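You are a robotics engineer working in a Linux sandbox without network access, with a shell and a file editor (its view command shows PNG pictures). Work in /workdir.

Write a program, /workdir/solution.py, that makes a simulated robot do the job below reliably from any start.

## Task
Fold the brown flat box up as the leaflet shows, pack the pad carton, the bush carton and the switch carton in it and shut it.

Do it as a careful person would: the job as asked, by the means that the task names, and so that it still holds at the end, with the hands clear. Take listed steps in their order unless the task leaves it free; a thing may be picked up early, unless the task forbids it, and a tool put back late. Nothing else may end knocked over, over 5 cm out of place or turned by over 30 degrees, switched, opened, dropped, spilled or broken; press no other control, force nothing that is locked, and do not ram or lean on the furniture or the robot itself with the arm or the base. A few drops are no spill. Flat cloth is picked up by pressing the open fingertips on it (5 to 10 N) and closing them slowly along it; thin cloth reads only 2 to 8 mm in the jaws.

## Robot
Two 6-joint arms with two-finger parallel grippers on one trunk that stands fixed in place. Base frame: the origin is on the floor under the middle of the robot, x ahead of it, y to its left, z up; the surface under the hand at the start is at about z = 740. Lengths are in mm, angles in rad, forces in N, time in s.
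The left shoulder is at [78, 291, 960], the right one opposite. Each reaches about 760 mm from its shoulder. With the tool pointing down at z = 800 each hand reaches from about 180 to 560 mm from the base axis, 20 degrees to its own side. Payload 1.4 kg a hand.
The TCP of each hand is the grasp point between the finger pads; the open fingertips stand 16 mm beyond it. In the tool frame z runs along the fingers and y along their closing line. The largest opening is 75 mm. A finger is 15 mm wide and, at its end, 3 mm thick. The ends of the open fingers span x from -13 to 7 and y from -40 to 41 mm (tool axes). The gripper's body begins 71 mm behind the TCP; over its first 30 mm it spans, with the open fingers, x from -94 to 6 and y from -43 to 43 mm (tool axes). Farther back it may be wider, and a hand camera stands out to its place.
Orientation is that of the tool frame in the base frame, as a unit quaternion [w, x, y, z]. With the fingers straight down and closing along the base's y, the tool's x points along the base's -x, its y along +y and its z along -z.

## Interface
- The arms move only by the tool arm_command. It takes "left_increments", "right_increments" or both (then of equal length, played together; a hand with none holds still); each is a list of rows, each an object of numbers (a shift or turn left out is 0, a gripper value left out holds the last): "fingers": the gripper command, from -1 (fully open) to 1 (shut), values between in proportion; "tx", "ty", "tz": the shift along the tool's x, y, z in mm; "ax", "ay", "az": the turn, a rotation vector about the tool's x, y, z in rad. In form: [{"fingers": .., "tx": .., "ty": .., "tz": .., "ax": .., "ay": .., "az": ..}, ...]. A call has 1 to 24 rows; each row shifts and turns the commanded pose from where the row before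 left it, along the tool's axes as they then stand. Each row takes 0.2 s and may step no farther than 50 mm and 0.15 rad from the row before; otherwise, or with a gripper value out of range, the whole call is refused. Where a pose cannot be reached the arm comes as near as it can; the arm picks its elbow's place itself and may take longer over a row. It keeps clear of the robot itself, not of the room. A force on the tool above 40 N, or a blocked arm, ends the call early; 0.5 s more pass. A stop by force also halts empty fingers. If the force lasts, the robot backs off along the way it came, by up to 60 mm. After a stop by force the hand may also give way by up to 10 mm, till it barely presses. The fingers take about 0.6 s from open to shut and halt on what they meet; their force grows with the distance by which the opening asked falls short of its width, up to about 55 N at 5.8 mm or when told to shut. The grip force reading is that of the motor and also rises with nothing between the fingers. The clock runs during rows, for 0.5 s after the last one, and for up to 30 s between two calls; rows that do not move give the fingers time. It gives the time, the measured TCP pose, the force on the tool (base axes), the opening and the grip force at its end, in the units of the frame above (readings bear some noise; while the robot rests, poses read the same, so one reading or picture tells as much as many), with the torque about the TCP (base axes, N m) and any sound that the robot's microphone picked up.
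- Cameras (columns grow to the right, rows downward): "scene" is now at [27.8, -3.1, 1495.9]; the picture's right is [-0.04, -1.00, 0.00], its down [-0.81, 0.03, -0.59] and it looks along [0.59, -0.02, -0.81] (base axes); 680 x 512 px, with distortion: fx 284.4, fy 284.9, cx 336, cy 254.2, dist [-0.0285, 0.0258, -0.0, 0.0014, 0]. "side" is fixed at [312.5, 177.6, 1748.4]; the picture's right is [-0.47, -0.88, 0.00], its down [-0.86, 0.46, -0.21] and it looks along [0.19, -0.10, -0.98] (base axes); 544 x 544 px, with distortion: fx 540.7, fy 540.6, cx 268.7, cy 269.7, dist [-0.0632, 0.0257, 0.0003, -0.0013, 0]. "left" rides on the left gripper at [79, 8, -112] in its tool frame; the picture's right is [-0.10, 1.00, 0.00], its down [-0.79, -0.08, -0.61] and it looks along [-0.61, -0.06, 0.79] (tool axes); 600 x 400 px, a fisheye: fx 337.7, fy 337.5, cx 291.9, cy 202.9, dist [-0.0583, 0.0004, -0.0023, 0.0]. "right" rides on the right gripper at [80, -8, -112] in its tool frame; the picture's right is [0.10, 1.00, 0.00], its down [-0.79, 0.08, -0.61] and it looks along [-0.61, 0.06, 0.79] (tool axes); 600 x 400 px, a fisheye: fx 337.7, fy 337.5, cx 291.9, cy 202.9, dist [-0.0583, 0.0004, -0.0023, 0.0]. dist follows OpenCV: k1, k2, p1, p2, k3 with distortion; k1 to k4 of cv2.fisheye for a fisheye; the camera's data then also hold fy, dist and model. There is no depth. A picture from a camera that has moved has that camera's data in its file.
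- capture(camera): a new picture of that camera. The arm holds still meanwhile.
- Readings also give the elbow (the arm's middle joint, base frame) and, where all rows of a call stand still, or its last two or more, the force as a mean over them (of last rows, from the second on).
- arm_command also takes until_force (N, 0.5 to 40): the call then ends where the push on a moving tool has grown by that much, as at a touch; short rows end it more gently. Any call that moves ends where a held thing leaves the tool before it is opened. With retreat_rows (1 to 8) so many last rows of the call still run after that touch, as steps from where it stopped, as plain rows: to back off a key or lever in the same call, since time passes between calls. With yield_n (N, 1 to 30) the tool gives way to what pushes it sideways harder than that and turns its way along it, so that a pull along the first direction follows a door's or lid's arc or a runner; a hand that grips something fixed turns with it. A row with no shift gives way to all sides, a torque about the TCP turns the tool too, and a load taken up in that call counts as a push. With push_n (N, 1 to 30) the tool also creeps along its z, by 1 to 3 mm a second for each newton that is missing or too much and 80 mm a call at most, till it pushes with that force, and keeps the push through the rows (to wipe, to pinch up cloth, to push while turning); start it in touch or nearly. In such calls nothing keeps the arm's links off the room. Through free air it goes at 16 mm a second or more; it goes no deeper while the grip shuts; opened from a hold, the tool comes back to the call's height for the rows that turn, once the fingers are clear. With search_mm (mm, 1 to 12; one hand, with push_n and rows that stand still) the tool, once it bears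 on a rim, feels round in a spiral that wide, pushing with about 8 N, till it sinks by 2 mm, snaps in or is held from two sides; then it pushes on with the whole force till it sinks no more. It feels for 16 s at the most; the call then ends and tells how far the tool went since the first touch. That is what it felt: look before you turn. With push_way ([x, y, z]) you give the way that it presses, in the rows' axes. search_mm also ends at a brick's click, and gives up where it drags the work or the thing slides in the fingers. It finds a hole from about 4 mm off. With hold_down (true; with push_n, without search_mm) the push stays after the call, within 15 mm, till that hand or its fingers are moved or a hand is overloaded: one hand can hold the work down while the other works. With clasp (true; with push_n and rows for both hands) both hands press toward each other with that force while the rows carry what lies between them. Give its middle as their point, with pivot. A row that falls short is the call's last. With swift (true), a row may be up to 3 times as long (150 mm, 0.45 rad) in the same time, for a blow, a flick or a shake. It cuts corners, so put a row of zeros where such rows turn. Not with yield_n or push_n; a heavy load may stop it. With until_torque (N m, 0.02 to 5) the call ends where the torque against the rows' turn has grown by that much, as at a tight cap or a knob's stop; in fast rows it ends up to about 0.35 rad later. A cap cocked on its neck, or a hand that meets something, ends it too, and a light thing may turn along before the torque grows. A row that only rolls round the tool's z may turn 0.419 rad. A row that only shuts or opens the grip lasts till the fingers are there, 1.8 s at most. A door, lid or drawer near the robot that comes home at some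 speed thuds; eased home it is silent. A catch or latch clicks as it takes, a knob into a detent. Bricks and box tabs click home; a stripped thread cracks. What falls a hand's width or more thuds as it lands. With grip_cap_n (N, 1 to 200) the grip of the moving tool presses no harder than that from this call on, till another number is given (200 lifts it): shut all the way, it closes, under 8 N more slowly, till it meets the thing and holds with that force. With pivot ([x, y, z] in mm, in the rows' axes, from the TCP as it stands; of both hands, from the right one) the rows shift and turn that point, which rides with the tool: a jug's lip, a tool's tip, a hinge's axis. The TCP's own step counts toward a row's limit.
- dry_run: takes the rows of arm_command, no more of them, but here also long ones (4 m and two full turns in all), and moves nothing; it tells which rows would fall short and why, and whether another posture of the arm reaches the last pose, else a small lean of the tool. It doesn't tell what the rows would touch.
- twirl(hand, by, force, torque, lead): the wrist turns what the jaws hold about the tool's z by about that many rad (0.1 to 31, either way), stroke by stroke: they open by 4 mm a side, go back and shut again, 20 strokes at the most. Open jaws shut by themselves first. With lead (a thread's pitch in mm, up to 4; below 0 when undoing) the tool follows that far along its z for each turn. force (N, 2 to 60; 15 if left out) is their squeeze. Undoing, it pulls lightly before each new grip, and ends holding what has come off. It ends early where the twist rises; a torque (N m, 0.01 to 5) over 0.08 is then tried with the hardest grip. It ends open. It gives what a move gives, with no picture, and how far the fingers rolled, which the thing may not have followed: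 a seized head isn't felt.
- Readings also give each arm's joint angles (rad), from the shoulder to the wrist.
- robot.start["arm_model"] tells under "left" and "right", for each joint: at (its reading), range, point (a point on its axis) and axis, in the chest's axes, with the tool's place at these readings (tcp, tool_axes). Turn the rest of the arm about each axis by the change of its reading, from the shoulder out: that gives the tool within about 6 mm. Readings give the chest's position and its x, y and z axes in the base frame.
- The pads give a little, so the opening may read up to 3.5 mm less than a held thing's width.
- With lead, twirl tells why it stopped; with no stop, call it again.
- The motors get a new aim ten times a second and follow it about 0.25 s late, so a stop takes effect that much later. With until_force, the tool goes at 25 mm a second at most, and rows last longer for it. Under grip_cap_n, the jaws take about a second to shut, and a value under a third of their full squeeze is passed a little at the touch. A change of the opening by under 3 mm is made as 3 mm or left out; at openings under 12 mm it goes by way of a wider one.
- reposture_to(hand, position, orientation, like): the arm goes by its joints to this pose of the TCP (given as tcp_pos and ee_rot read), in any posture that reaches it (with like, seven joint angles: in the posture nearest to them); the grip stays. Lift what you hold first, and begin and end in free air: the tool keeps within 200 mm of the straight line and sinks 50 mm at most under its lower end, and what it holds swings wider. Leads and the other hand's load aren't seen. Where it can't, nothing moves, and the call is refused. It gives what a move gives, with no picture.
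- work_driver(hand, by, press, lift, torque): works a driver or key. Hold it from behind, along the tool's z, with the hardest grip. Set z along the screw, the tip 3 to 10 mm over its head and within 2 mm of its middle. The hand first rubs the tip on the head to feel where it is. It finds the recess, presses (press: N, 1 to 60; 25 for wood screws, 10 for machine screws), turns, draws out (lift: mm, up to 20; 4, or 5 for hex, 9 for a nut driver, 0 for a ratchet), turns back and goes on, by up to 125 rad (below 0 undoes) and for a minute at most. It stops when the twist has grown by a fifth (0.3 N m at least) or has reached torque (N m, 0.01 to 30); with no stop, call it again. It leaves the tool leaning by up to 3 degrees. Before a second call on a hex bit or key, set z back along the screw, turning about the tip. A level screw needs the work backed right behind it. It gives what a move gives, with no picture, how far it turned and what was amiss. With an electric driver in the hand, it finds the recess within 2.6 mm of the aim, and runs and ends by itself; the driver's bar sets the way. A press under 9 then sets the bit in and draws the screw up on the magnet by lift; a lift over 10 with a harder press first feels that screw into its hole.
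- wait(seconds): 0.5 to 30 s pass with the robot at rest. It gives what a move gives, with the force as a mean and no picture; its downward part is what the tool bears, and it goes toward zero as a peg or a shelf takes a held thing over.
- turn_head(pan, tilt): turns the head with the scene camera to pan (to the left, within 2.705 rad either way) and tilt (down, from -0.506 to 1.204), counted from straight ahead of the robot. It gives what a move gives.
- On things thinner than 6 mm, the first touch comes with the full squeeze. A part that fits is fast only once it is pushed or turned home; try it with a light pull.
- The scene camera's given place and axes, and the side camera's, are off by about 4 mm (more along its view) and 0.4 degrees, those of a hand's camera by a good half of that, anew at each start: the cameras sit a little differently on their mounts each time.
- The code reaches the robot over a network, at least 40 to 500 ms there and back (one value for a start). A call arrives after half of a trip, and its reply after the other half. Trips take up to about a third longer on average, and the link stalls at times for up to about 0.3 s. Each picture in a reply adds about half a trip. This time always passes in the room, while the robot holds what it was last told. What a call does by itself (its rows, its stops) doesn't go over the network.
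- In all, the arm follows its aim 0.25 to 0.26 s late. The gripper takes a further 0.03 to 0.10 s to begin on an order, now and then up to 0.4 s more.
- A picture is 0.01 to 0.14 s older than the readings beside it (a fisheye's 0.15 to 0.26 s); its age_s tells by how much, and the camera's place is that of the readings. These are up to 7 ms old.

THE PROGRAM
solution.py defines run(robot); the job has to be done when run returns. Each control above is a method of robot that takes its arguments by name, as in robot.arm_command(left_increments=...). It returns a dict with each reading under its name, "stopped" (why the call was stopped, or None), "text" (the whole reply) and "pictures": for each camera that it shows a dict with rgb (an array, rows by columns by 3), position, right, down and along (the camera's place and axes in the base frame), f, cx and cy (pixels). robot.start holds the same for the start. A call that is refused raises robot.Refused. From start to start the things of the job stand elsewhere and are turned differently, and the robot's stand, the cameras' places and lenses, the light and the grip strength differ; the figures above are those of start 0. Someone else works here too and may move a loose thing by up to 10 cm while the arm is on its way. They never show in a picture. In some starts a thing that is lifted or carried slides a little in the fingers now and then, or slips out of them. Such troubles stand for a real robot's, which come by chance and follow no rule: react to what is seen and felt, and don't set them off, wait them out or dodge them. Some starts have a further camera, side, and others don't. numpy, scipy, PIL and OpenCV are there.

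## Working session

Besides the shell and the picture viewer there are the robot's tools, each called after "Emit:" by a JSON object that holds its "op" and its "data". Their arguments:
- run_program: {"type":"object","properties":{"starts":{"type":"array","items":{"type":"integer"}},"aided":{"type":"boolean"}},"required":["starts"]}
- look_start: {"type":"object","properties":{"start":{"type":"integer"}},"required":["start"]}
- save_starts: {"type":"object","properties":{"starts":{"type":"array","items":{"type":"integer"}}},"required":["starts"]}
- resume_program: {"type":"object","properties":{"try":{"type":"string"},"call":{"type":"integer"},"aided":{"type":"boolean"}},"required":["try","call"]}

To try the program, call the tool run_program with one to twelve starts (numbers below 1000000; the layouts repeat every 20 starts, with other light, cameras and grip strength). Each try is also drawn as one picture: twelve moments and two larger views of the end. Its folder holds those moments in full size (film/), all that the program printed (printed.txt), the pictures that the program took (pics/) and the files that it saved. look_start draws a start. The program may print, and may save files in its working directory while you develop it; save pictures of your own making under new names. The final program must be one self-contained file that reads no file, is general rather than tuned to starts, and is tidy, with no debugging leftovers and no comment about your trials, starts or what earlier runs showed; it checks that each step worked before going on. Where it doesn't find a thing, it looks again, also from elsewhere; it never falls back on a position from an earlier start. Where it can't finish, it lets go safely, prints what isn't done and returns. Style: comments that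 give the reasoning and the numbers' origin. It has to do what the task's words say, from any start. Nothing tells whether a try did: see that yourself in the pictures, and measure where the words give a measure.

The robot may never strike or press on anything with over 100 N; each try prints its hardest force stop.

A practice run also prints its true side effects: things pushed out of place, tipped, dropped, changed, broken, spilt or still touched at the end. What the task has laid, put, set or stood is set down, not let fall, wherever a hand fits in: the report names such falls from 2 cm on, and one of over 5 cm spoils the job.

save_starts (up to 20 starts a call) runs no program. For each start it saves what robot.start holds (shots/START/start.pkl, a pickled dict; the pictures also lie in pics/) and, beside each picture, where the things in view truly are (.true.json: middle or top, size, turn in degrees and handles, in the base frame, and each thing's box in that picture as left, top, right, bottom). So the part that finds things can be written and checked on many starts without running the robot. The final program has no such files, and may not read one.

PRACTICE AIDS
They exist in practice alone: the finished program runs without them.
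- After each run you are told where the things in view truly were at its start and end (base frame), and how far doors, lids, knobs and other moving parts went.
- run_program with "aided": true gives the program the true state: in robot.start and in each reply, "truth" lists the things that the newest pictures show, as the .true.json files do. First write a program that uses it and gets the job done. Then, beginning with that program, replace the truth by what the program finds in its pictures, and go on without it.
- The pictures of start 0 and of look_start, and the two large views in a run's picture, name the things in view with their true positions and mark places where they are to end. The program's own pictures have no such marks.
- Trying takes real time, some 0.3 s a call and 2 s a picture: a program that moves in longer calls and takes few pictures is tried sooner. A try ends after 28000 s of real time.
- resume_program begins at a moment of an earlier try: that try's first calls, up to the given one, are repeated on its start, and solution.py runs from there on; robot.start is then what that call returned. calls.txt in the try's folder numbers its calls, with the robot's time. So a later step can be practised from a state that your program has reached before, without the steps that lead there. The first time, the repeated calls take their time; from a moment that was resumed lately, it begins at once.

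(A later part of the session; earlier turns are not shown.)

```bash
cd /workdir && cat src/f_find.py src/g_cell.py dev/h.py dev/o.py dev/chk.sh dev/last.sh
```

```text
# ---------------------------------------------------------------- finding things on the bench

MAP_CORNER, MAP_STEP, MAP_SHAPE = (-40.0, -760.0), 4.0, (230, 380)


def bench_colour(view):
    """The bench fills most of the view from above, and is its brightest wide grey."""
    middle = view[60:150, 70:310].reshape(-1, 3)
    light = middle.mean(1)
    brown = (middle[:, 0] - middle[:, 2]) / (middle.sum(1) + 10)
    bright = light > 0.7 * np.percentile(light, 90)
    return np.median(middle[bright & (brown < np.percentile(brown[bright], 15) + 0.04)], 0)


def find_blank(picture):
    """The flat blank's place and turn in the head's picture, and the share of it that matches."""
    view = picture.from_above(MAP_CORNER, MAP_SHAPE, MAP_STEP, TABLE + CARD)
    view /= bench_colour(view)
    light = view.mean(-1)
    brown = (view[..., 0] - view[..., 2]) / (view.sum(-1) + 0.05)
    card = (brown > 0.08) & (brown < 0.3) & (light > 0.55)
    evidence = card.astype("f4") - ((brown < 0.05) & (light > 0.7))
    evidence = np.pad(evidence, 80)
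    best = (-np.inf, None)
    for yaw in np.arange(0, 360, 3) * DEG:
        mask = np.zeros((161, 161), "u1")
        for _, outline in OUTLINES:
            corners = outline @ rot(UP * yaw)[:2, :2].T / MAP_STEP + 80
            cv2.fillConvexPoly(mask, (corners[:, ::-1] * 16).round().astype("i4"), 1, shift=4)
        # Card counts for the place inside the outline, and against it in a band around.
        template = 2.0 * mask - cv2.dilate(mask, np.ones((9, 9)))
        score = cv2.matchTemplate(evidence, template.astype("f4"), cv2.TM_CCORR) / np.abs(template).sum()
        i, j = np.unravel_index(score.argmax(), score.shape)
        if score[i, j] > best[0]:
            best = (score[i, j], vec(MAP_CORNER[0] + MAP_STEP * i, MAP_CORNER[1] + MAP_STEP * j, yaw))
    return best[1], best[0]




# ---------------------------------------------------------------- the robot as a whole

class Cell:
    """The robot's controls, with both arms and the belief kept up to date."""

    def __init__(self, robot):
        self.robot, self.belief = robot, Belief()
        self.left, self.right = (Arm(robot.start, name, self.belief) for name in ("left", "right"))
        self.arms = (self.left, self.right)
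        self.heard = ""

    def other(self, arm):
        return self.right if arm is self.left else self.left

    def read(self, reply):
        for arm in self.arms:
            arm.read(reply)
        self.heard += reply["text"]

    def move(self, paths, tries=4, **options):
        """Takes each arm along its steps, two arms step for step together."""
        before = [dict(vars(arm)) for arm in paths]
        rows, ends = {arm: [] for arm in paths}, []
        try:
            for steps in zip(*paths.values()):
                for arm, step in zip(paths, steps):
                    rows[arm] += arm.plan(step)
                ends.append(max(map(len, rows.values())))
                for some in rows.values():
                    some += [{}] * (ends[-1] - len(some))
        except Trouble:
            for arm, state in zip(paths, before):
                vars(arm).update(state)
            raise
        for first in range(0, ends[-1], 24):
            chunk = {arm.name + "_increments": rows[arm][first:first + 24] for arm in paths}
            reply = self.robot.arm_command(**chunk, **options)
            self.read(reply)
            if not reply["stopped"] and "out of reach" not in reply["text"]:
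                continue
            pressing = {arm: [arm.step] for arm in self.arms if arm not in paths and arm.force.any()}
            for arm in self.arms:
                arm.restart()
            # Card that slides between the fingers passes for a thing lost: press on and carry on.
            row = re.search(r"row (\d+).*held thing left", reply["stopped"] or "")
            if not row or not tries:
                raise Trouble(reply["stopped"] or "out of reach")
            if pressing:
                self.move(pressing, 0)
            done = np.searchsorted(ends, first + int(row[1]))
            return self.move({arm: steps[done:] for arm, steps in paths.items()}, tries - 1, **options)

    def go(self, arm, *steps, **options):
        self.move({arm: steps}, **options)

    def pause(self, seconds=0.5):
        self.read(self.robot.wait(seconds=seconds))

    def picture(self, camera):
        return Picture(self.robot.capture(camera=camera)["pictures"][camera])

    def look(self, arm=None):
        """A picture from the head or a hand, fitted to the box. Gives it, corrected, and the fit."""
        if arm is None:
            picture = self.picture("scene")
            view = HEAD, np.kron(np.eye(2), picture.axes), picture.position
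        else:
            picture = self.picture(arm.name)
            arm.see_fingers(picture)
            view = ARMS[arm.name], arm.errors(arm.joints, camera=True), arm.reading[0]
        return picture, self.belief.observe(picture, *view)
# dev harness: logging, truth, checkpoints
import glob, pickle, json, sys, time, os
for _f in sorted(glob.glob('/workdir/src/*.py')): exec(compile(open(_f).read(),_f,'exec'))
np.set_printoptions(suppress=True,precision=1,linewidth=200)
_log=open('log.txt','w')
def LOG(*a): print(*a,file=_log,flush=True)
SHORT={'front wall':'front','wall top':'top','inner wall':'inner','back wall':'back','lid':'lid','lid flap':'flap','right side':('side',1),'left side':('side',-1),'right lid wing':('wing',1),'left lid wing':('wing',-1),
 'right back ear':('ear',1,1),'right front ear':('ear',1,-1),'left back ear':('ear',-1,1),'left front ear':('ear',-1,-1)}
def nm(k): return k if isinstance(k,str) else k[0][0]+''.join('+-'[s<0] for s in k[1:])
class Spy:
    def __init__(s,r): s.r=r; s.start=r.start; s.Refused=r.Refused; s.n=0; s.last=r.start; s.T={}; s.told={}; s.note(r.start)
    def note(s,rep):
        s.last=rep
        for t in rep.get('truth',[]): s.T[t['name']]=t
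        s.fresh={t['name'] for t in rep.get('truth',[])}
    def __getattr__(s,k):
        f=getattr(s.r,k)
        def g(**kw):
            s.n+=1; rep=f(**kw)
            if k!='dry_run':
                s.note(rep)
                for l in rep['text'].split('\n'):
                    if any(w in l for w in('sound','short','stopped','reach')): LOG('   !',s.n,l[:200])
            return rep
        return g
    def angles(s): return {k:s.T['brown flat box '+n].get('now',0) for n,k in SHORT.items() if 'brown flat box '+n in s.fresh}
    def box(s):
        t=s.T.get('brown flat box'); return None if t is None else vec(*t['centre'][:2],t['yaw'])
    def say(s):
        t=s.T.get('brown flat box',{})
        return ('#%d '%s.n)+('box %s %s t%s '%([int(v) for v in t['centre']],t['yaw'],t['tilt']) if t else '')+' '.join('%s=%.0f'%(nm(k),v) for k,v in s.angles().items() if abs(v-s.told.get(k,0))>1.5 and not s.told.update({k:v}))
def plain(o): return {k:v for k,v in vars(o).items() if not isinstance(v,(Belief,Arm,Spy,Cell)) and k not in('arms','robot','step') and not callable(v)}
def checkpoint(c,name):
    d=dict(n=c.robot.n,cell=plain(c),refs={k:v.name for k,v in vars(c).items() if isinstance(v,Arm)},belief=plain(c.belief),left=plain(c.left),right=plain(c.right))
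    pickle.dump(d,open(name+'.pkl','wb')); LOG('CHECKPOINT',name,'call',c.robot.n,'t',c.robot.last.get('t'))
def restore(robot,path,cls=None):
    d=pickle.load(open('/workdir/runs/'+path+'.pkl','rb')); c=object.__new__(cls or Cell); vars(c).update(d['cell']); c.robot=robot; robot.n=d['n']
    c.belief=Belief(); vars(c.belief).update(d['belief'])
    for h in('left','right'):
        a=object.__new__(Arm); vars(a).update(d[h]); a.belief=c.belief; setattr(c,h,a)
    c.arms=(c.left,c.right)
    for k,v in d['refs'].items(): setattr(c,k,getattr(c,v))
    return c
def overlay(pic,shape):
    im=pic.rgb.copy()
    for u in silhouette(shape,pic)[2]:
        if np.abs(u).max()<2000: cv2.circle(im,(int(round(u[0])),int(round(u[1]))),1,(255,0,0),-1)
    return im
def save(name,im): cv2.imwrite(name+'.png',im[...,::-1])
def guarded(fn,c):
    import traceback
    try: fn(c)
    except (Exception,SystemExit): LOG(traceback.format_exc()[-400:])
# offline: runs skills with an ideal robot and reports clearances
import os; os.makedirs('/tmp/o',exist_ok=True); os.chdir('/tmp/o')
exec(open('/workdir/dev/h.py').read())
V=vec; rv=rot; D2R=DEG
exec(open('/workdir/dev/geo.py').read())
from PIL import Image
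import builtins
def LOG(*a): builtins.print(*a)
class KK:
    def __init__(s,a): s.a=a
    def chain(s,q):
        p,R,pts,J=s.a.chain(q); return p,R,pts,J[3:].T
def parts(a,q,op): p,R=a.chain(q)[:2]; return hand_parts(p,R,op,KK(a),q)
HULLS={n:Hull([(x,y,z) for x,y in PANELS[n][3] for z in(-1.5,1.5)],nm(n)) for n in NAMES}
def boxp(sh): return [(HULLS[n],t,R) for n,(t,R) in sh.frames.items()]
class FakeRobot:
    n=0; last={}
    def say(s): return ''
    def angles(s): return {}
class Off:
    verbose=True; frames=[]; leaf=560
    def move(s,paths,**o):
        worst={}
        def note(k,g):
            if k not in worst or g[0]<worst[k][0]: worst[k]=g
        for steps in zip(*paths.values()):
            for a,st in zip(paths,steps):
                try: a.plan(st)
                except Trouble as e: LOG('   UNREACHABLE',e); raise
                if st.opening is not None: a.opening=st.opening
                a.joints=a.goal_joints+FLEX*a.lead; a.reading=a.chain(a.joints)[:2]
                q=a.commanded_joints; note('lim',(round(min((q-a.limits[:,0]).min(),(a.limits[:,1]-q).min()),2),a.name[0]))
                note('lead',(-round(np.linalg.norm(a.command[0]-a.reading[0])),a.name[0]))
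            P={a:parts(a,a.goal_joints,a.opening) for a in s.arms}; Q={a:parts(a,a.commanded_joints,a.opening) for a in s.arms}
            note('hands',gap(P[s.left],P[s.right],60)); note('cmd',(round(bgap(rballs(s.left,s.left.commanded_joints),rballs(s.right,s.right.commanded_joints))),))
            for a in paths:
                note('plate',min(gap(Q[a],PLATE),gap(P[a],PLATE))); z=lowest([h for h in P[a] if h[0].name[:3]!='tip']); note('table',(round(z[0]-740),z[1]))
                note('box',gap([h for h in P[a] if h[0].name[:3]!='tip'],boxp(s.belief.shape()),30))
                note('xmax',(-round(max(((h.v@R.T+p)@vec(1,0,-.25)).max()+185 for h,p,R in P[a])),))
        Off.frames.append([(P[s.left],(90,90,200)),(P[s.right],(90,170,90)),(boxp(s.belief.shape()),(200,160,110)),(PLATE,(80,80,80))])
        if s.verbose: LOG('  ',len(Off.frames)-1,sys._getframe(1).f_code.co_name if sys._getframe(1).f_code.co_name!='go' else sys._getframe(2).f_code.co_name,' '.join(k+':'+','.join(str(x) for x in v if x!='') for k,v in worst.items() if not (k in('hands','cmd') and v[0]>=60 or k=='plate' and v[0]>=40 or k=='box' and v[0]>=30 or k=='table' and v[0]>20 or k=='lim' and v[0]>.3 or k=='lead' and v[0]>-40 or k=='xmax' and v[0]>-520)))
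    def look(s,arm=None,**k): return None,(100,100)
    def pause(s,*a,**k): pass
def offline(box,cls=None,mirror=False):
    cls=cls or Cell; r=FakeRobot(); r.start=pickle.load(open('/workdir/shots/13/start.pkl','rb'))
    c=type('O',(Off,cls),{})(r); c.belief.mean[:3]=box[0],box[1],box[2]*DEG
    for a in c.arms:
        a.joints=a.solve(vec(300,420*a.side,935),hand_axes(-UP,vec(-1,0,0)))[0]; a.reading=a.chain(a.joints)[:2]; a.restart()
    return c
def show(ids,eyes=((0,0,1),(0.01,1,.1)),at=(370,30,790),scale=.9):
    ims=[[render(Off.frames[i],vec(*at)+1000*vec(*e),vec(*at),(440,400),scale) for i in ids] for e in eyes]
    Image.fromarray(np.vstack([np.hstack(r) for r in ims])).save('/workdir/pics/m.png')
def balls(a,q,op):
    p,R,pts,J=a.chain(q); ax=J[3:].T
    B=[(x,y,-68,27) for x in(-75,-45,-14) for y in(-22,22)]+[(x,s*(op/2+10),z,r) for s in(1,-1) for x,z,r in((-3,-5,10),(-12,-28,18),(-8,-55,17),(-45,-50,17),(-82,-60,16))]+[(-44,0,z,34) for z in(-105,-140,-170)]+[(81,y,-116,26) for y in(-8,8)]+[(35,0,-107,14)]
    B=np.array(B,float); w=pts[4]-ax[4]*((pts[4]-pts[3])@ax[4])
    A=[(*w,36),(*(w+unit(pts[4]-w)*35),36)]+[(*(pts[3]+(pts[2]-pts[3])*k),42) for k in(0,.2,.4,.6,.8,1)]
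    return np.vstack([np.c_[B[:,:3]@R.T+p,B[:,3]],A])
def rballs(a,q):
    p,R,pts,J=a.chain(q); B=np.array([(-45,0,-190,53),(-42,0,-140,42),(-42,0,-86,38),(-25,0,-45,38),(0,0,-10,30),(86,0,-112,14)],float)
    return np.vstack([np.c_[B[:,:3]@R.T+p,B[:,3]],[(*pts[4],52),(*pts[3],66)]+[(*(pts[3]+(pts[2]-pts[3])*k),45) for k in(.25,.5,.75)]])
def bgap(A,B): return (np.linalg.norm(A[:,None,:3]-B[None,:,:3],axis=2)-A[:,None,3]-B[None,:,3]).min()
def pgap(A): return (np.linalg.norm(np.maximum(np.c_[A[:,0]-162,np.maximum(A[:,2]-862,805-A[:,2])],0),axis=1)-A[:,3]).min()
def record(c,a,fn):
    # runs fn, gives the worker's true and commanded balls
    out=[]; plan=a.plan
    def spy(st):
        r=plan(st); op=a.opening if st.opening is None else st.opening; out.append((balls(a,a.goal_joints,op),rballs(a,a.commanded_joints))); return r
    a.plan=spy; v=Off.verbose; Off.verbose=False
    try: fn()
    finally: del a.plan; Off.verbose=v
    return np.vstack([o[0] for o in out]),np.vstack([o[1] for o in out])
def best_hold(c,h,rec,spots,force=16,tilts=(0,5,10,15,20),rolls=range(-110,111,15),n=4):
    res=[]
    for x,y in spots:
        at=W(c,x,y,3); best=[]
        for t in tilts:
            for r in rolls:
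                ax=easy_axes(h,at,t,r); q,m=h.solve(at-ax@TIP,ax)
                if m<.1: continue
                F=-UP*force; ql=q+h.chain(q)[3].T@(np.r_[F,np.cross(ax@TIP,F)]/1000)/STIFFNESS
                if min((ql-h.limits[:,0]).min(),(h.limits[:,1]-ql).min())<.05: continue
                A,B=balls(h,q,0),balls(h,ql,0); g=(bgap(A,rec[0]),bgap(rballs(h,ql),rec[1]),pgap(B))
                best.append((round(min(g)),t,r,[round(v) for v in g]))
        if best: res.append(((x,y),sorted(best)[::-1][:2]))
    for r in res: LOG(r)
def offline_from(path,cls=None):
    cls=cls or Cell; c=restore(FakeRobot(),path,type('O',(Off,cls),{}))
    for a in c.arms: a.joints=a.goal_joints
    return c
LINK,SPH=pickle.load(open('/workdir/dev/spheres.pkl','rb'))
def rballs(a,q):
    p,Rr,pts,J=a.chain(q); ax=J[3:].T
    F=[(o,hand_axes(z,x)) for o,z,x in((pts[1],ax[1],pts[2]-pts[1]),(pts[3],ax[3],pts[2]-pts[3]),(pts[3],ax[3],ax[4]),(pts[4],ax[4],ax[5]))]+[(p,Rr)]
    return np.array([(*(F[k][0]+F[k][1]@s[:3]),s[3]) for k,s in zip(LINK,SPH)])
def stance(a,yaw,pitch):
    return hand_axes(-UP,rot(UP*yaw*DEG)@vec(1,0,0))@rot(vec(0,pitch*DEG,0))
def best_stance(c,h,rec,spots,force=16,pitches=(-25,-15,0,15,25),yaws=range(0,360,15),op=70):
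    for x,y in spots:
        at=W(c,x,y,3); best=[]
        for t in pitches:
            for r in yaws:
                ax=stance(h,r,t); q,m=h.solve(at-ax@TIP,ax)
                if m<.1: continue
                F=-UP*force; ql=q+h.chain(q)[3].T@(np.r_[F,np.cross(ax@TIP,F)]/1000)/STIFFNESS
                if min((ql-h.limits[:,0]).min(),(h.limits[:,1]-ql).min())<.05: continue
                A,B=balls(h,q,op),balls(h,ql,op); g=(bgap(A,rec[0]),bgap(rballs(h,ql),rec[1]),pgap(B))
                best.append((round(min(g)),r,t,[round(v) for v in g]))
        if best: LOG((x,y),sorted(best)[::-1][:3])
# usage: chk.sh xN [extra python] -- offline check from the checkpoint FROM named in dev/xN.py; prints only tight spots
python3 -c "
exec(open('/workdir/dev/o.py').read()); exec(open('/workdir/dev/$1.py').read())
Off.picture=lambda *a:0; FakeRobot.box=lambda s:0
c=offline_from(FROM); body(c); $2" 2>&1 | grep -E "(plate|cmd|hands|table|box):(-|[0-9]([., ]|$)|1[0-2]([., ]|$))|lim:(-|0.0)|UNRE|^T|Error|File|xmax:-5[5-9]|xmax:-6|^>" | cut -c1-130 | head -${N:-14}
echo "exec(open('/workdir/dev/$1.py').read())" > /workdir/solution.py
d=$(ls -d /workdir/runs/* | tail -1); echo $d; cut -c1-${W:-170} $d/log.txt
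```

```bash
cd /workdir && cat dev/s1.py dev/s2.py dev/x12.py dev/x13.py dev/x14.py dev/x15.py dev/x5.py solution.py
```

```text
DOWN=hand_axes(-UP,vec(-1,0,0))
def W(c,x,y,z=0):
    sh=c.belief.shape(); return sh.origin+sh.axes@vec(x,y,z)
def hold(c,a,at,axes,force=16):
    c.go(a,Step(at-axes[:,2]*110,axes,opening=0,speed=230),Step(at+UP*12,axes))
    c.go(a,Step(at,axes,speed=30),Step(at,axes,force=-UP*force,speed=60))
    return at,axes
def side_try(c,a,hold_at,sx,y,lean,pitch,cam,H,D,opening=50,stepwise=False,angles=(10,20,30,40)):
    h=c.other(a); sh=c.belief.shape(); out=sh.axes[:,0]*sx; hinge=W(c,101.5*sx,y,1.5); R=50.9
    along=-UP*np.cos(lean*DEG)-out*np.sin(lean*DEG); axes=hand_axes(along,vec(0,cam,0)-out*(out@vec(0,cam,0)))@rot(vec(0,pitch*DEG,0))
    pt=vec(-4*np.sign(pitch),np.sign(axes[:,1]@out)*opening/2,15)
    P=lambda r,t:hinge+r*(out*np.cos(t*DEG)+UP*np.sin(t*DEG))
    e=P(R,0)-UP*1.5
    c.go(a,Step(e+out*10+UP*90,axes,pt,opening,speed=230),Step(e+out*10+UP*12,axes,pt))
    c.look(a)
    def both(*sts):
        c.move({a:sts,h:[Step(*hold_at,force=-UP*16-.4*(s.force*vec(1,1,0)),speed=200) for s in sts]})
        LOG('  tip',(a.where(pt)-hinge)@np.array([out,np.cross(UP,out),UP]).T,'want',(sts[-1].at-hinge)@np.array([out,np.cross(UP,out),UP]).T,'F',a.felt@np.array([out,np.cross(UP,out),UP]).T,c.robot.say())
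    both(Step(e+out*8,axes,pt,force=-UP*3,speed=30))
    both(Step(e,axes,pt,force=-UP*D-out*(H+D*.5),speed=20))
    sts=[]
    for t in angles:
        T=.33*DEG*min(t,.365*t+10.8)/.051; radial=out*np.cos(t*DEG)+UP*np.sin(t*DEG); tang=-out*np.sin(t*DEG)+UP*np.cos(t*DEG)
        sts.append(Step(P(R,t)-UP*1.5,axes,pt,force=-radial*H*(1-t/100)+tang*T,speed=200))
    if stepwise:
        for s in sts: both(s)
    else: both(*sts)
    return axes,pt,P,out,both
def press_axes(a,at,roll=0):
    r=np.linalg.norm((at-a.foot)[:2]); return easy_axes(a,at,np.clip((r-430)/4.3,0,30),roll)
def drag(c,goal,spots,force=9):
    start=c.belief.mean[:3].copy(); change=goal-start; change[2]=wrap(change[2])
    def at(a,s): p=start+change*s; return vec(p[0],p[1],TABLE+CARD)+rot(UP*p[2])@vec(*spots[a],0)
    st=lambda a,s,h=0,**k:Step(at(a,s)+UP*h,press_axes(a,at(a,s),30),**k)
    c.move({a:[st(a,0,120,opening=0,speed=230),st(a,0,12)] for a in spots})
    n=int(max(np.linalg.norm(at(a,1)-at(a,0)) for a in spots)/12)+1
    P={}
    for a in spots:
        P[a]=[st(a,0,speed=30),st(a,0,force=-UP*force,speed=60)]
        for i in range(1,n+1): P[a].append(st(a,i/n,force=force*(.72*unit(at(a,i/n)-at(a,(i-1)/n))-UP),speed=70))
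        P[a]+=[st(a,1,force=-UP*force),st(a,1,0,speed=60),st(a,1,15,speed=60),st(a,1,130)]
    c.move(P); c.belief.mean[:3]=start+change; c.belief.shaken(10,3)
def park(c,*arms): c.move({a:[Step(vec(300,420*a.side,950),DOWN,speed=230)] for a in arms or c.arms})
class Fold:
    # a crease seen from its end: place(r, angle), with the stiffness of the crease
    def __init__(s,c,x,y,out,k):
        s.c,s.xy,s.o,s.k=c,(x,y),vec(*out,0),k; s.refresh()
    def refresh(s):
        s.hinge=W(s.c,*s.xy,1.5); s.out=s.c.belief.shape().axes@s.o; s.M=np.array([s.out,np.cross(UP,s.out),UP]).T
    def rad(s,t): return s.out*np.cos(t*DEG)+UP*np.sin(t*DEG)
    def tan(s,t): return s.rad(t+90)
    def at(s,r,t): return s.hinge+r*s.rad(t)-1.5*s.tan(t)
    def T(s,t): return s.k*DEG*min(t,.365*t+10.8)*1000
    def axes(s,lean,cam,pitch=0):
        return hand_axes(-UP*np.cos(lean*DEG)-s.out*np.sin(lean*DEG),cam-s.out*(s.out@cam))@rot(vec(0,pitch*DEG,0))
    def pad(s,axes,opening,x=0): return vec(x,np.sign(axes[:,1]@s.out)*opening/2,15)
    def say(s,a,pt,*w): LOG('  ',*w,(a.where(pt)-s.hinge)@s.M,'F',a.felt@s.M,s.c.robot.say())
def approach(c,a,f,axes,pt,op,R,D,H,gap=6):
    e=f.at(R,0); c.go(a,Step(e+f.out*gap+UP*70,axes,pt,op,speed=230),Step(e+f.out*gap+UP*12,axes,pt))
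    c.belief.shaken(3,1); c.look(a); f.refresh(); e=f.at(R,0)
    c.go(a,Step(e+f.out*gap-UP,axes,pt,force=-UP*4,speed=25)); dz=(a.where(pt)-e)[2]; f.hinge=f.hinge+UP*dz; e=f.at(R,0); f.say(a,pt,'touch dz %.1f'%dz)
    c.go(a,Step(e+f.out*gap,axes,pt,force=-UP*D-f.out*2,speed=25),Step(e,axes,pt,force=-UP*D-f.out*(H+D*.4),speed=20)); f.say(a,pt,'in')
def unhold(c,a,ha): c.go(a,Step(*ha,speed=60),Step(ha[0]+UP*15,ha[1],speed=60),Step(ha[0]-ha[1][:,2]*110,ha[1]))
def eased(a,at,axes,pt=TIP,margin=.15):
    # tilt the hand away from its foot until the pose is well in reach
    away=unit((at-a.foot)*(1,1,0))
    for t in range(0,60,4):
        ax=rot(np.cross(away,UP)*t*DEG)@axes; e=a.error(a.goal_joints)
        if a.solve(at-ax@pt-e[:3],rot(-e[3:])@ax)[1]>margin: return ax
    return axes
def hold(c,a,at,axes,force=16):
    up=at-axes[:,2]*90
    c.go(a,Step(up,eased(a,up,axes),opening=0,speed=230),Step(at+UP*12,axes))
    c.go(a,Step(at,axes,speed=30),Step(at,axes,force=-UP*force,speed=60))
    return at,axes
def unhold(c,a,ha):
    up=ha[0]-ha[1][:,2]*90; c.go(a,Step(*ha,speed=60),Step(ha[0]+UP*15,ha[1],speed=60),Step(up,eased(a,up,ha[1])))
def lowest_corner(axes,op):
    P=np.array([(x,s*(op/2+t),16) for x in(-5,7) for t in(0,2.5) for s in(1,-1)]); return P[(P@axes[2]).argmin()]
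def touch(c,a,at,axes,pt,op):
    c.go(a,Step(at+UP*4,axes,pt,speed=40),Step(at-UP*2,axes,pt,force=-UP*2,speed=20))
    low=lowest_corner(axes,op); z=a.where(low)[2]-TABLE; lag=(a.where(pt)-at)[2]+2
    J=a.errors(a.joints); J=(J[:3]-skew(a.pose()[1]@low)@J[3:])[2:]
    if 'Off' not in globals(): c.belief.measure(ARMS[a.name],J,J@c.belief.mean[ARMS[a.name]]-z-.05*a.felt[2],.4)
    LOG('   touch z %.1f lag %.1f F %s -> %.1f'%(z,lag,a.felt,a.where(low)[2]-TABLE))
def approach(c,a,f,axes,pt,op,R,D,H,gap=6):
    dz=((pt-lowest_corner(axes,op))@axes[2])*UP
    e=f.at(R,0); c.go(a,Step(e+f.out*gap+UP*70,axes,pt,op,speed=230),Step(e+f.out*gap+UP*12,axes,pt))
    c.belief.shaken(3,1); c.look(a); f.refresh(); e=f.at(R,0)+dz
    touch(c,a,e+f.out*gap,axes,pt,op)
    c.go(a,Step(e+f.out*gap+UP*4,axes,pt,speed=30),Step(e+f.out*3,axes,pt,force=-UP*D,speed=20),Step(e,axes,pt,force=-UP*D-f.out*(H+D*.8),speed=20)); f.say(a,pt,'in')
def hover(c,a,at,axes):
    up=at-axes[:,2]*90; c.go(a,Step(up,eased(a,up,axes),opening=0,speed=230),Step(at+UP*8,axes))
def press(c,a,at,axes,force): c.go(a,Step(at,axes,speed=30),Step(at,axes,force=-UP*force,speed=60)); return at,axes
def meet(c,a,f,axes,pt,op,R,gap=6,nudge=3):
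    dz=((pt-lowest_corner(axes,op))@axes[2])*UP
    e=f.at(R,0); c.go(a,Step(e+f.out*gap+UP*70,axes,pt,op,speed=230),Step(e+f.out*gap+UP*12,axes,pt))
    c.belief.shaken(3,1); c.look(a); f.refresh(); e=f.at(R,0)+dz
    touch(c,a,e+f.out*gap,axes,pt,op)
    c.go(a,Step(e+f.out*gap+UP*4,axes,pt,speed=30),Step(e+f.out*gap+UP*1,axes,pt,speed=20),Step(e-f.out*nudge+UP*.7,axes,pt,speed=25)); f.say(a,pt,'nudged')
    c.go(a,Step(e-f.out*nudge,axes,pt,force=-UP*2,speed=25)); f.say(a,pt,'down')
    shift=(a.where(pt)-e)*(1,1,0); c.belief.mean[:2]+=(f.out*(shift@f.out))[:2]; f.hinge=f.hinge+shift+dz
def drag(c,goal,spots,force=9):
    start=c.belief.mean[:3].copy(); change=goal-start; change[2]=wrap(change[2])
    def at(a,s): p=start+change*s; return vec(p[0],p[1],TABLE+CARD)+rot(UP*p[2])@vec(*spots[a],0)
    st=lambda a,s,h=0,o=ZERO,**k:Step(at(a,s)+UP*h+o,press_axes(a,at(a,s),30),**k)
    c.move({a:[st(a,0,100,opening=0,speed=230),st(a,0,12),st(a,0,speed=30),st(a,0,force=-UP*force,speed=60)] for a in spots})
    off={a:(a.where()-at(a,0))*(1,1,0) for a in spots}
    n=int(max(np.linalg.norm(at(a,1)-at(a,0)) for a in spots)/12)+1
    pull={a:.35*force*unit(at(a,1)-at(a,1-1/n)+1e-6) for a in spots}
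    c.move({a:[st(a,i/n,o=off[a],force=.35*force*unit(at(a,i/n)-at(a,(i-1)/n)+1e-6)-UP*force,speed=70) for i in range(1,n+1)] for a in spots})
    for k in range(4):
        err={a:(at(a,1)+off[a]-a.where())*(1,1,0) for a in spots}; LOG('   drag',*err.values())
        if max(map(np.linalg.norm,err.values()))<4: break
        for a in spots: pull[a]=pull[a]+err[a]/8
        c.move({a:[st(a,1,o=off[a],force=pull[a]-UP*force,speed=20)] for a in spots})
    o={a:off[a]-err[a] for a in spots}
    c.move({a:[st(a,1,o=o[a],force=-UP*force),st(a,1,o=o[a],speed=60),st(a,1,15,o=o[a],speed=60),st(a,1,130)] for a in spots}); c.belief.mean[:3]=start+change; c.belief.shaken(10,3)
if 'Off' not in globals(): exec(open('/workdir/dev/h.py').read())
exec(open('/workdir/dev/s1.py').read())
ON='Off' not in globals()
def sync(c,*ks):
    for k in ks:
        if k in c.robot.angles(): c.belief.expect(k,c.robot.angles()[k],2)
def bel(c): return 'belief %s '%np.r_[c.belief.mean[:2],c.belief.mean[2]/DEG]+' '.join('%s=%.0f'%(nm(k),c.belief.angle(k)) for k in CREASES if abs(c.belief.angle(k))>2)
def stance(a,yaw,pitch):
    return hand_axes(-UP,rot(UP*yaw*DEG)@vec(1,0,0))@rot(vec(0,pitch*DEG,0))
def hover(c,a,at,axes,op=0,pt=TIP):
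    up=at-axes[:,2]*90; c.go(a,Step(up,eased(a,up,axes,pt),pt,opening=op,speed=230),Step(at+UP*8,axes,pt))
def press(c,a,at,axes,force,pt=TIP): c.go(a,Step(at,axes,pt,speed=30),Step(at,axes,pt,force=-UP*force,speed=60)); return at,axes
def low_pt(axes,op,side):
    x=7 if axes[2,0]<0 else -5
    return vec(x,side*op/2,16)
def sweep(c,a,f,axes,pt,ts,where,force,extra=0.,tol=3,log=True):
    # follows an arc; what the tip lags is made up by more force along the arc
    for t in ts:
        for k in range(4):
            c.go(a,Step(where(t),axes,pt,force=force(t)+extra*f.tan(t),speed=120))
            err=where(t)-a.where(pt); lag=err@f.tan(t)
            if log: LOG('   t',t,'x %.1f lag %.1f rad %.1f side %.1f'%(extra,lag,-err@f.rad(t),err@f.M[:,1]),c.robot.say())
            extra+=.8*lag/a.give(f.tan(t),pt)
            if lag<(tol if t==ts[-1] else 2.5*tol): break
    return extra
def stand(c,R,x,y,yaw,pitch,op=50):
    at=W(c,x,y,3); hx=stance(R,yaw,pitch); hp=low_pt(hx,0,0); hover(c,R,at,hx,op,hp); return at,hx,hp
def bear(c,R,h,force=17,side=ZERO):
    c.go(R,Step(*h,speed=30),Step(*h,force=-UP*force+side,speed=60))
def leave(c,R,h):
    at,hx,hp=h; up=at-hx[:,2]*90; c.go(R,Step(*h,speed=60),Step(at+UP*15,hx,hp,speed=60),Step(up,eased(R,up,hx,hp),hp))
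def overfold(c,L,f,axes,pt,top,r=30):
    x=sweep(c,L,f,axes,pt,[t for t in (85,105,122,135) if t<top-6]+[top],lambda t:f.at(r,t),lambda t:f.T(t)/r*f.tan(t)-f.rad(t),-.5,tol=2)
    rest=.635*(top-17)
    c.go(L,*[Step(f.at(r+1,t),axes,pt,force=f.T(top)/r*f.tan(t)*max(0,t-rest-5)/(top-rest),speed=100) for t in np.linspace(top-15,rest-15,5)])
def ear(c,a,sx,sy,top=157,pitch=-30,quiet=True,lean=12,log=True):
    key=('ear',sx,sy); sh=c.belief.shape(); u=sh.axes[:,1]*sy; w=-sh.axes[:,0]*sx
    w,v=w*np.cos(lean*DEG)+UP*np.sin(lean*DEG),UP*np.cos(lean*DEG)-w*np.sin(lean*DEG); h=W(c,101.5*sx,68*sy,1.5)+v*41
    axes=hand_axes(-v,u)@rot(vec(0,pitch*DEG,0)); s=np.sign(axes[:,1]@w)
    def S(A,B,op,F=(0,0),z=0,**k): return Step(h+A*u+B*w+UP*z,axes,vec(-22,s*op/2,-6),op,force=F[0]*u+F[1]*w,**k)
    def go(n,*sts):
        c.go(a,*sts)
        if log and (n=='pinch' or not quiet): d=a.where(sts[-1].point)-h; LOG('  ',n,vec(d@u,d@w,d@v),'op %.1f'%a.opening,'F',vec(a.felt@u,a.felt@w,a.felt@v),c.robot.say())
    o,R=sh.frames[key]; b0=min((o+R@vec(x*sx,y*sy,-1.5)-h)@w for x,y in((150,110),(110,127)))-14
    top_=S(45,b0,6,z=55,speed=230); top_.axes=eased(a,top_.at,axes,top_.point)
    go('down',top_,S(45,b0,6,z=2,speed=100))
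    go('in',S(44,10,6,(0,.8),speed=80),S(33,30,30,(-.8,.8),speed=80),S(18,42,54,(-1.2,.5),speed=100))
    go('round',S(0,46,56,(-1.3,0),speed=100),S(-30,43,54,(-1.4,-.5),speed=100),S(-56,42,47,(-.7,0),speed=100))
    op=3+59*np.sin(top*DEG)
    go('pinch',S(-56,op-2,op,speed=40),S(-56,op-2,op))
    top_=S(-52,67,75,z=55,speed=230); top_.axes=eased(a,top_.at,axes,top_.point)
    go('back',S(-56,47,50,speed=40),S(-52,67,75,speed=40),S(-52,67,75),S(-52,67,75,z=20,speed=100),top_)
def flick(c,L,f,axes,op,r,H,ts,holder,rest,log=True):
    pt=low_pt(axes,op,np.sign(axes[:,1]@f.out))
    if abs(axes[2,0])<.05: pt[0]=1
    dz=((pt-lowest_corner(axes,op))@axes[2])*UP; e=f.at(r,0)+f.out*6; up=e+UP*70
    c.go(L,Step(up,eased(L,up,axes,pt),pt,op,speed=230),Step(e+UP*12,axes,pt)); c.belief.shaken(3,1); c.look(L); f.refresh(); e=f.at(r,0)+dz
    touch(c,L,e+f.out*5,axes,pt,op); holder()
    c.go(L,Step(e,axes,pt,force=-f.out*min(H+1,5)-UP*3,speed=20),Step(e-UP*2,axes,pt,force=-f.out*min(H,4)-UP*5,speed=20),Step(e,axes,pt,force=-f.out*H-UP*2,speed=20)); f.say(L,pt,'H')
    top=ts[-1]; sweep(c,L,f,axes,pt,ts,lambda t:f.at(r,t),lambda t:-f.rad(t)*H+f.tan(t)*f.T(t)/r,1.,log=log)
    c.go(L,*[Step(f.at(r,t),axes,pt,force=-f.rad(t)*h+f.tan(t)*f.T(top)/r*(t-rest)/(top-rest),speed=200) for t,h in (((top+rest)/2,H*.7),(rest,H*.3))],Step(f.at(r+8,rest),axes,pt,speed=60)); f.say(L,pt,'down')
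    return pt
def roll(c,L,f,cam,log=True):
    def S(u,z,lean,op,Fu=0,Fz=0,speed=100):
        axes=f.axes(lean,cam); return Step(f.hinge+u*f.out+z*UP,axes,vec(0,-np.sign(axes[:,1]@f.out)*op/2,15),op,Fu*f.out+Fz*UP,speed)
    def go(*sts,**k):
        c.go(L,*sts,**k); e=L.where(sts[-1].point)-sts[-1].at
        if log: LOG('  ',((sts[-1].at-f.hinge)@f.M)[::2],'err',e@f.M,'op %.1f'%L.opening,'F',L.felt@f.M,c.robot.say())
    go(S(100,65,10,40),S(125,50,36,4,speed=150),S(122,6.5,36,4))
    go(S(94,7,36,4,speed=60),S(64,18,36,4,-1,1.5))
    go(S(38,29,36,4,-2,2.5))
    go(S(20,40,36,4,-3,1.5),S(2,43,36,4,-3.7,0))
    go(S(0,58,36,4,-3,0),S(-14,68,36,20,-2,-.5))
    go(S(-32,66,30,42,-1.5,-2.5))
    go(S(-37,55,24,44,0,-4))
    go(S(-35,40,14,39,0,-4.5))
    go(S(-25,27,6,28,0,-3))
    go(S(-15,22,0,17,0,-2))
    go(S(-8.8,21,0,10,0,-1))
    st=S(-8.8,21,0,10,0,-1); st.opening=0; go(st,st,st,grip_cap_n=25)
    st=S(-18.6,21,0,30); go(st,st)
    go(S(-18.6,90,0,30))
exec(open('/workdir/dev/s2.py').read())
def flick(c,L,f,axes,op,r,H,top,holder):
    pt=low_pt(axes,op,np.sign(axes[:,1]@f.out))
    dz=((pt-lowest_corner(axes,op))@axes[2])*UP; e=f.at(r,0)+f.out*6; up=e+UP*70
    c.go(L,Step(up,eased(L,up,axes,pt),pt,op,speed=230),Step(e+UP*12,axes,pt)); c.belief.shaken(3,1); c.look(L); f.refresh(); e=f.at(r,0)+dz
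    touch(c,L,e+f.out*5,axes,pt,op); ha=holder()
    c.go(L,Step(e,axes,pt,force=-f.out*5-UP*3,speed=20)); f.say(L,pt,'in')
    c.go(L,Step(e-UP*2,axes,pt,force=-f.out*4-UP*5,speed=20)); f.say(L,pt,'down')
    c.go(L,Step(e,axes,pt,force=-f.out*H-UP*2,speed=20)); f.say(L,pt,'H',bel(c))
    x=sweep(c,L,f,axes,pt,(8,18,28,top),lambda t:f.at(r,t),lambda t:-f.rad(t)*H+f.tan(t)*f.T(t)/r,1.)
    rest=.635*(top-17)
    c.go(L,*[Step(f.at(r,t),axes,pt,force=-f.rad(t)*h+f.tan(t)*f.T(top)/r*(t-rest)/(top-rest),speed=200) for t,h in (((top+rest)/2,H*.7),(rest,H*.3))],Step(f.at(r+6,rest),axes,pt,speed=60)); f.say(L,pt,'down')
    return pt,rest
def raise_side(c,L,f,axes,pt,t0,top=150):
    d=min(12,f.at(51,t0)[2]-TABLE-1.5)
    where=lambda t:f.at(51,t)+axes[:,2]*np.interp(t,(25,70),(d,14)) if t<85 else f.at(37,t)
    def force(t):
        eps=25-max(0,t-30)*.4
        return f.T(t)/37*f.tan(t) if t>85 else max(f.T(t),80)/np.interp(t,(65,80),(51,45))/np.sin((t+eps)*DEG)*f.rad(180-eps)
    c.go(L,Step(where(t0)+f.out*7,axes,pt,speed=40),Step(where(t0),axes,pt,force=force(t0),speed=40)); f.say(L,pt,'on')
    x=sweep(c,L,f,axes,pt,(30,45,60,80,100,120,137,top),where,force,.5)
    c.go(L,*[Step(f.at(38,t),axes,pt,force=f.T(top)/37*f.tan(t)*max(0,t-90)/62,speed=100) for t in (135,120,105,90,70)],Step(f.at(42,70)+f.out*5+UP*50,axes,pt))
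def side(c,sx):
    L,R=c.arms; key=('side',sx)
    at=W(c,-38*sx,47,3); hx=stance(R,110 if sx<0 else 95,16); hp=low_pt(hx,0,0); hover(c,R,at,hx,50,hp)
    f=Fold(c,101.5*sx,-28,(sx,0),.24); axes=f.axes(6,vec(0,1,0),-30)
    def holder(): c.go(R,Step(at,hx,hp,speed=30),Step(at,hx,hp,force=-UP*17+f.out*1.5,speed=60)); LOG('   held',R.where(hp)-at,R.felt)
    pt,rest=flick(c,L,f,axes,50,50.9,6,36,holder)
    if ON and c.robot.angles()[key]<6: raise SystemExit
    raise_side(c,L,f,axes,pt,rest); f.say(L,pt,'rest')
    c.go(R,Step(at,hx,hp,speed=60),Step(at+UP*15,hx,hp,speed=60),Step(at-hx[:,2]*90,hx,hp))
    c.belief.expect(key,85,12); c.belief.shaken(6,1.5); LOG(c.look(L)[1],c.look(R)[1],bel(c),c.robot.say())
def body(c):
    for sx in (1,):
        if sx>0: L,R=c.arms; drag(c,vec(385,30,np.pi),{L:(0,-155),R:(0,275)}); c.look(L); c.look(R)
        side(c,sx)
        if ON: checkpoint(c,'s%d'%sx)
FROM='041_start13/s-1'
def run(robot):
    c=restore(Spy(robot),FROM)
    try: body(c)
    except SystemExit: pass
exec(open('/workdir/dev/s2.py').read())
def body(c):
    L,R=c.arms; sx=1; key=('side',sx)
    h=stand(c,R,-38*sx,47,95,16)
    f=Fold(c,101.5*sx,-28,(sx,0),.24); axes=f.axes(6,vec(0,1,0),-30); pt=low_pt(axes,50,np.sign(axes[:,1]@f.out))
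    t0=c.belief.angle(key); e=f.at(51,t0)+f.out*7; c.go(L,Step(e+UP*30,axes,pt,50),Step(e-UP*15,axes,pt,speed=60)); bear(c,R,h,17,f.out*1.5)
    overfold(c,L,f,axes,pt,148); c.go(L,Step(f.at(35,70)+f.out*5+UP*50,axes,pt)); leave(c,R,h)
    c.belief.expect(key,85,12); c.belief.shaken(6,1.5); LOG(c.look(L)[1],c.look(R)[1],bel(c),c.robot.say())
    if ON: park(c); c.look(); checkpoint(c,'sides')
FROM='042_start13/s1'
def run(robot):
    c=restore(Spy(robot),FROM); body(c)
exec(open('/workdir/dev/s2.py').read())
def body(c):
    L,R=c.arms; drag(c,vec(376,30,np.pi),{L:(0,-155),R:(0,275)}); c.look(L); c.look(R)
    for a,sy in((L,-1),(R,1)):
        o=c.other(a); h=stand(c,o,0,-128*sy,180+80*sy,12,70); bear(c,o,h,15)
        for sx in(1,-1):
            ear(c,a,sx,sy); c.belief.expect(('ear',sx,sy),85,3); c.look(a); sync(c,('ear',sx,sy)); LOG(c.robot.say())
        leave(c,o,h); park(c,a)
    if ON: park(c); c.look(); checkpoint(c,'ears')
FROM='043_start13/sides'
def run(robot):
    c=restore(Spy(robot),FROM); c.belief.expect(('ear',-1,1),-10,2); c.belief.expect(('ear',-1,-1),-10,2); guarded(body,c)
exec(open('/workdir/dev/s2.py').read())
def body(c):
    L,R=c.arms; cam=vec(-1,0,0)
    at=W(c,0,30,3); hx=easy_axes(R,at,22,-62); h=at,hx,TIP
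    f=Fold(c,0,-71.5,(0,-1),.3)
    #g=Fold(c,0,-126,(0,-1),.25); flick(c,L,g,f.axes(6,cam),40,51.5,6.5,(10,25,40,54,66),lambda:bear(c,R,h,16),20); f.refresh()
    R.step=Step(*h,force=-UP*16)
    roll(c,L,f,cam); leave(c,R,h)
    for k in('front','top','inner'): c.belief.expect(k,90,2)
    if ON: park(c); c.look(); checkpoint(c,'front'); LOG(c.robot.say())
FROM='048_start13/ff'
def run(robot):
    c=restore(Spy(robot),FROM); guarded(body,c)
exec(open('/workdir/dev/h.py').read()); exec(open('/workdir/dev/s1.py').read())
def row(a,p,q):
    (p0,R0),(p1,R1)=p,q; return dict(zip(("tx","ty","tz","ax","ay","az"),np.r_[R0.T@(p1-p0),rotvec(R0.T@R1)].tolist()))
def run(robot):
    robot=Spy(robot); c=Cell(robot); b=c.belief; L,R=c.arms
    c.move({a:[Step(vec(300,420*a.side,950),DOWN,opening=75,speed=230)] for a in c.arms})
    pic=c.picture('scene'); place,score=find_blank(pic); b.mean[:3]=place; b.observe(pic,HEAD,np.kron(np.eye(2),pic.axes),pic.position)
    for a in c.arms:
        for (x,y,z),tilt,roll in (((260,130,880),0,0),((330,170,830),15,80),((400,40,820),20,-30),((300,-60,830),20,-90),((430,110,800),0,90),((300,60,790),10,30),((380,200,800),-10,0)):
            at=vec(x,y*a.side,z)+vec(0,b.mean[1],0)*.5
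            c.go(a,Step(at,easy_axes(a,at,tilt,roll),speed=230)); before=a.where(); pic,fit=c.look(a)
            LOG(a.name,'corr',a.where()-before,fit,b.mean[ARMS[a.name]][6:9])
        park(c,a)
    for k in range(2):
        drag(c,vec(400,30,np.pi),{L:(0,-95),R:(0,150)}); c.look(L); c.look(R); LOG(robot.say(),b.mean[:2],b.mean[2]/DEG)
    park(c); checkpoint(c,'placed')
    rng=np.random.default_rng(0); D=[]
    while len(D)<110:
        p=vec(rng.uniform(270,450),rng.uniform(-120,0),rng.uniform(730,800)); Rr=easy_axes(R,p,rng.uniform(0,25),rng.uniform(-100,100))
        d=rot(UP*rng.uniform(-1.6,1.6))@vec(0,1,0); q=p+d*300+UP*rng.uniform(-30,50); Rl=easy_axes(L,p+d*150,rng.uniform(-5,25),rng.uniform(-100,100))@rot(vec(rng.uniform(-.3,.3),0,0))
        P=[q-d*12*i for i in range(22)]
        if R.solve(p,Rr)[1]<.1 or min(L.solve(P[i],Rl)[1] for i in(0,10,21))<.1 or min(q[0],P[-1][0])<255: continue
        lr=[{},row(L,L.command,(P[0],Rl))]+[row(L,(P[i],Rl),(P[i+1],Rl)) for i in range(21)]; rr=[row(R,R.command,(p,Rr))]+[{}]*22
        try: D.append((p,Rr,P,Rl,robot.dry_run(left_increments=lr,right_increments=rr)['text']))
        except robot.Refused as e: LOG(e); break
    pickle.dump(D,open('dry.pkl','wb')); LOG(D[0][-1][:600])
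exec(open('/workdir/dev/x15.py').read())
```

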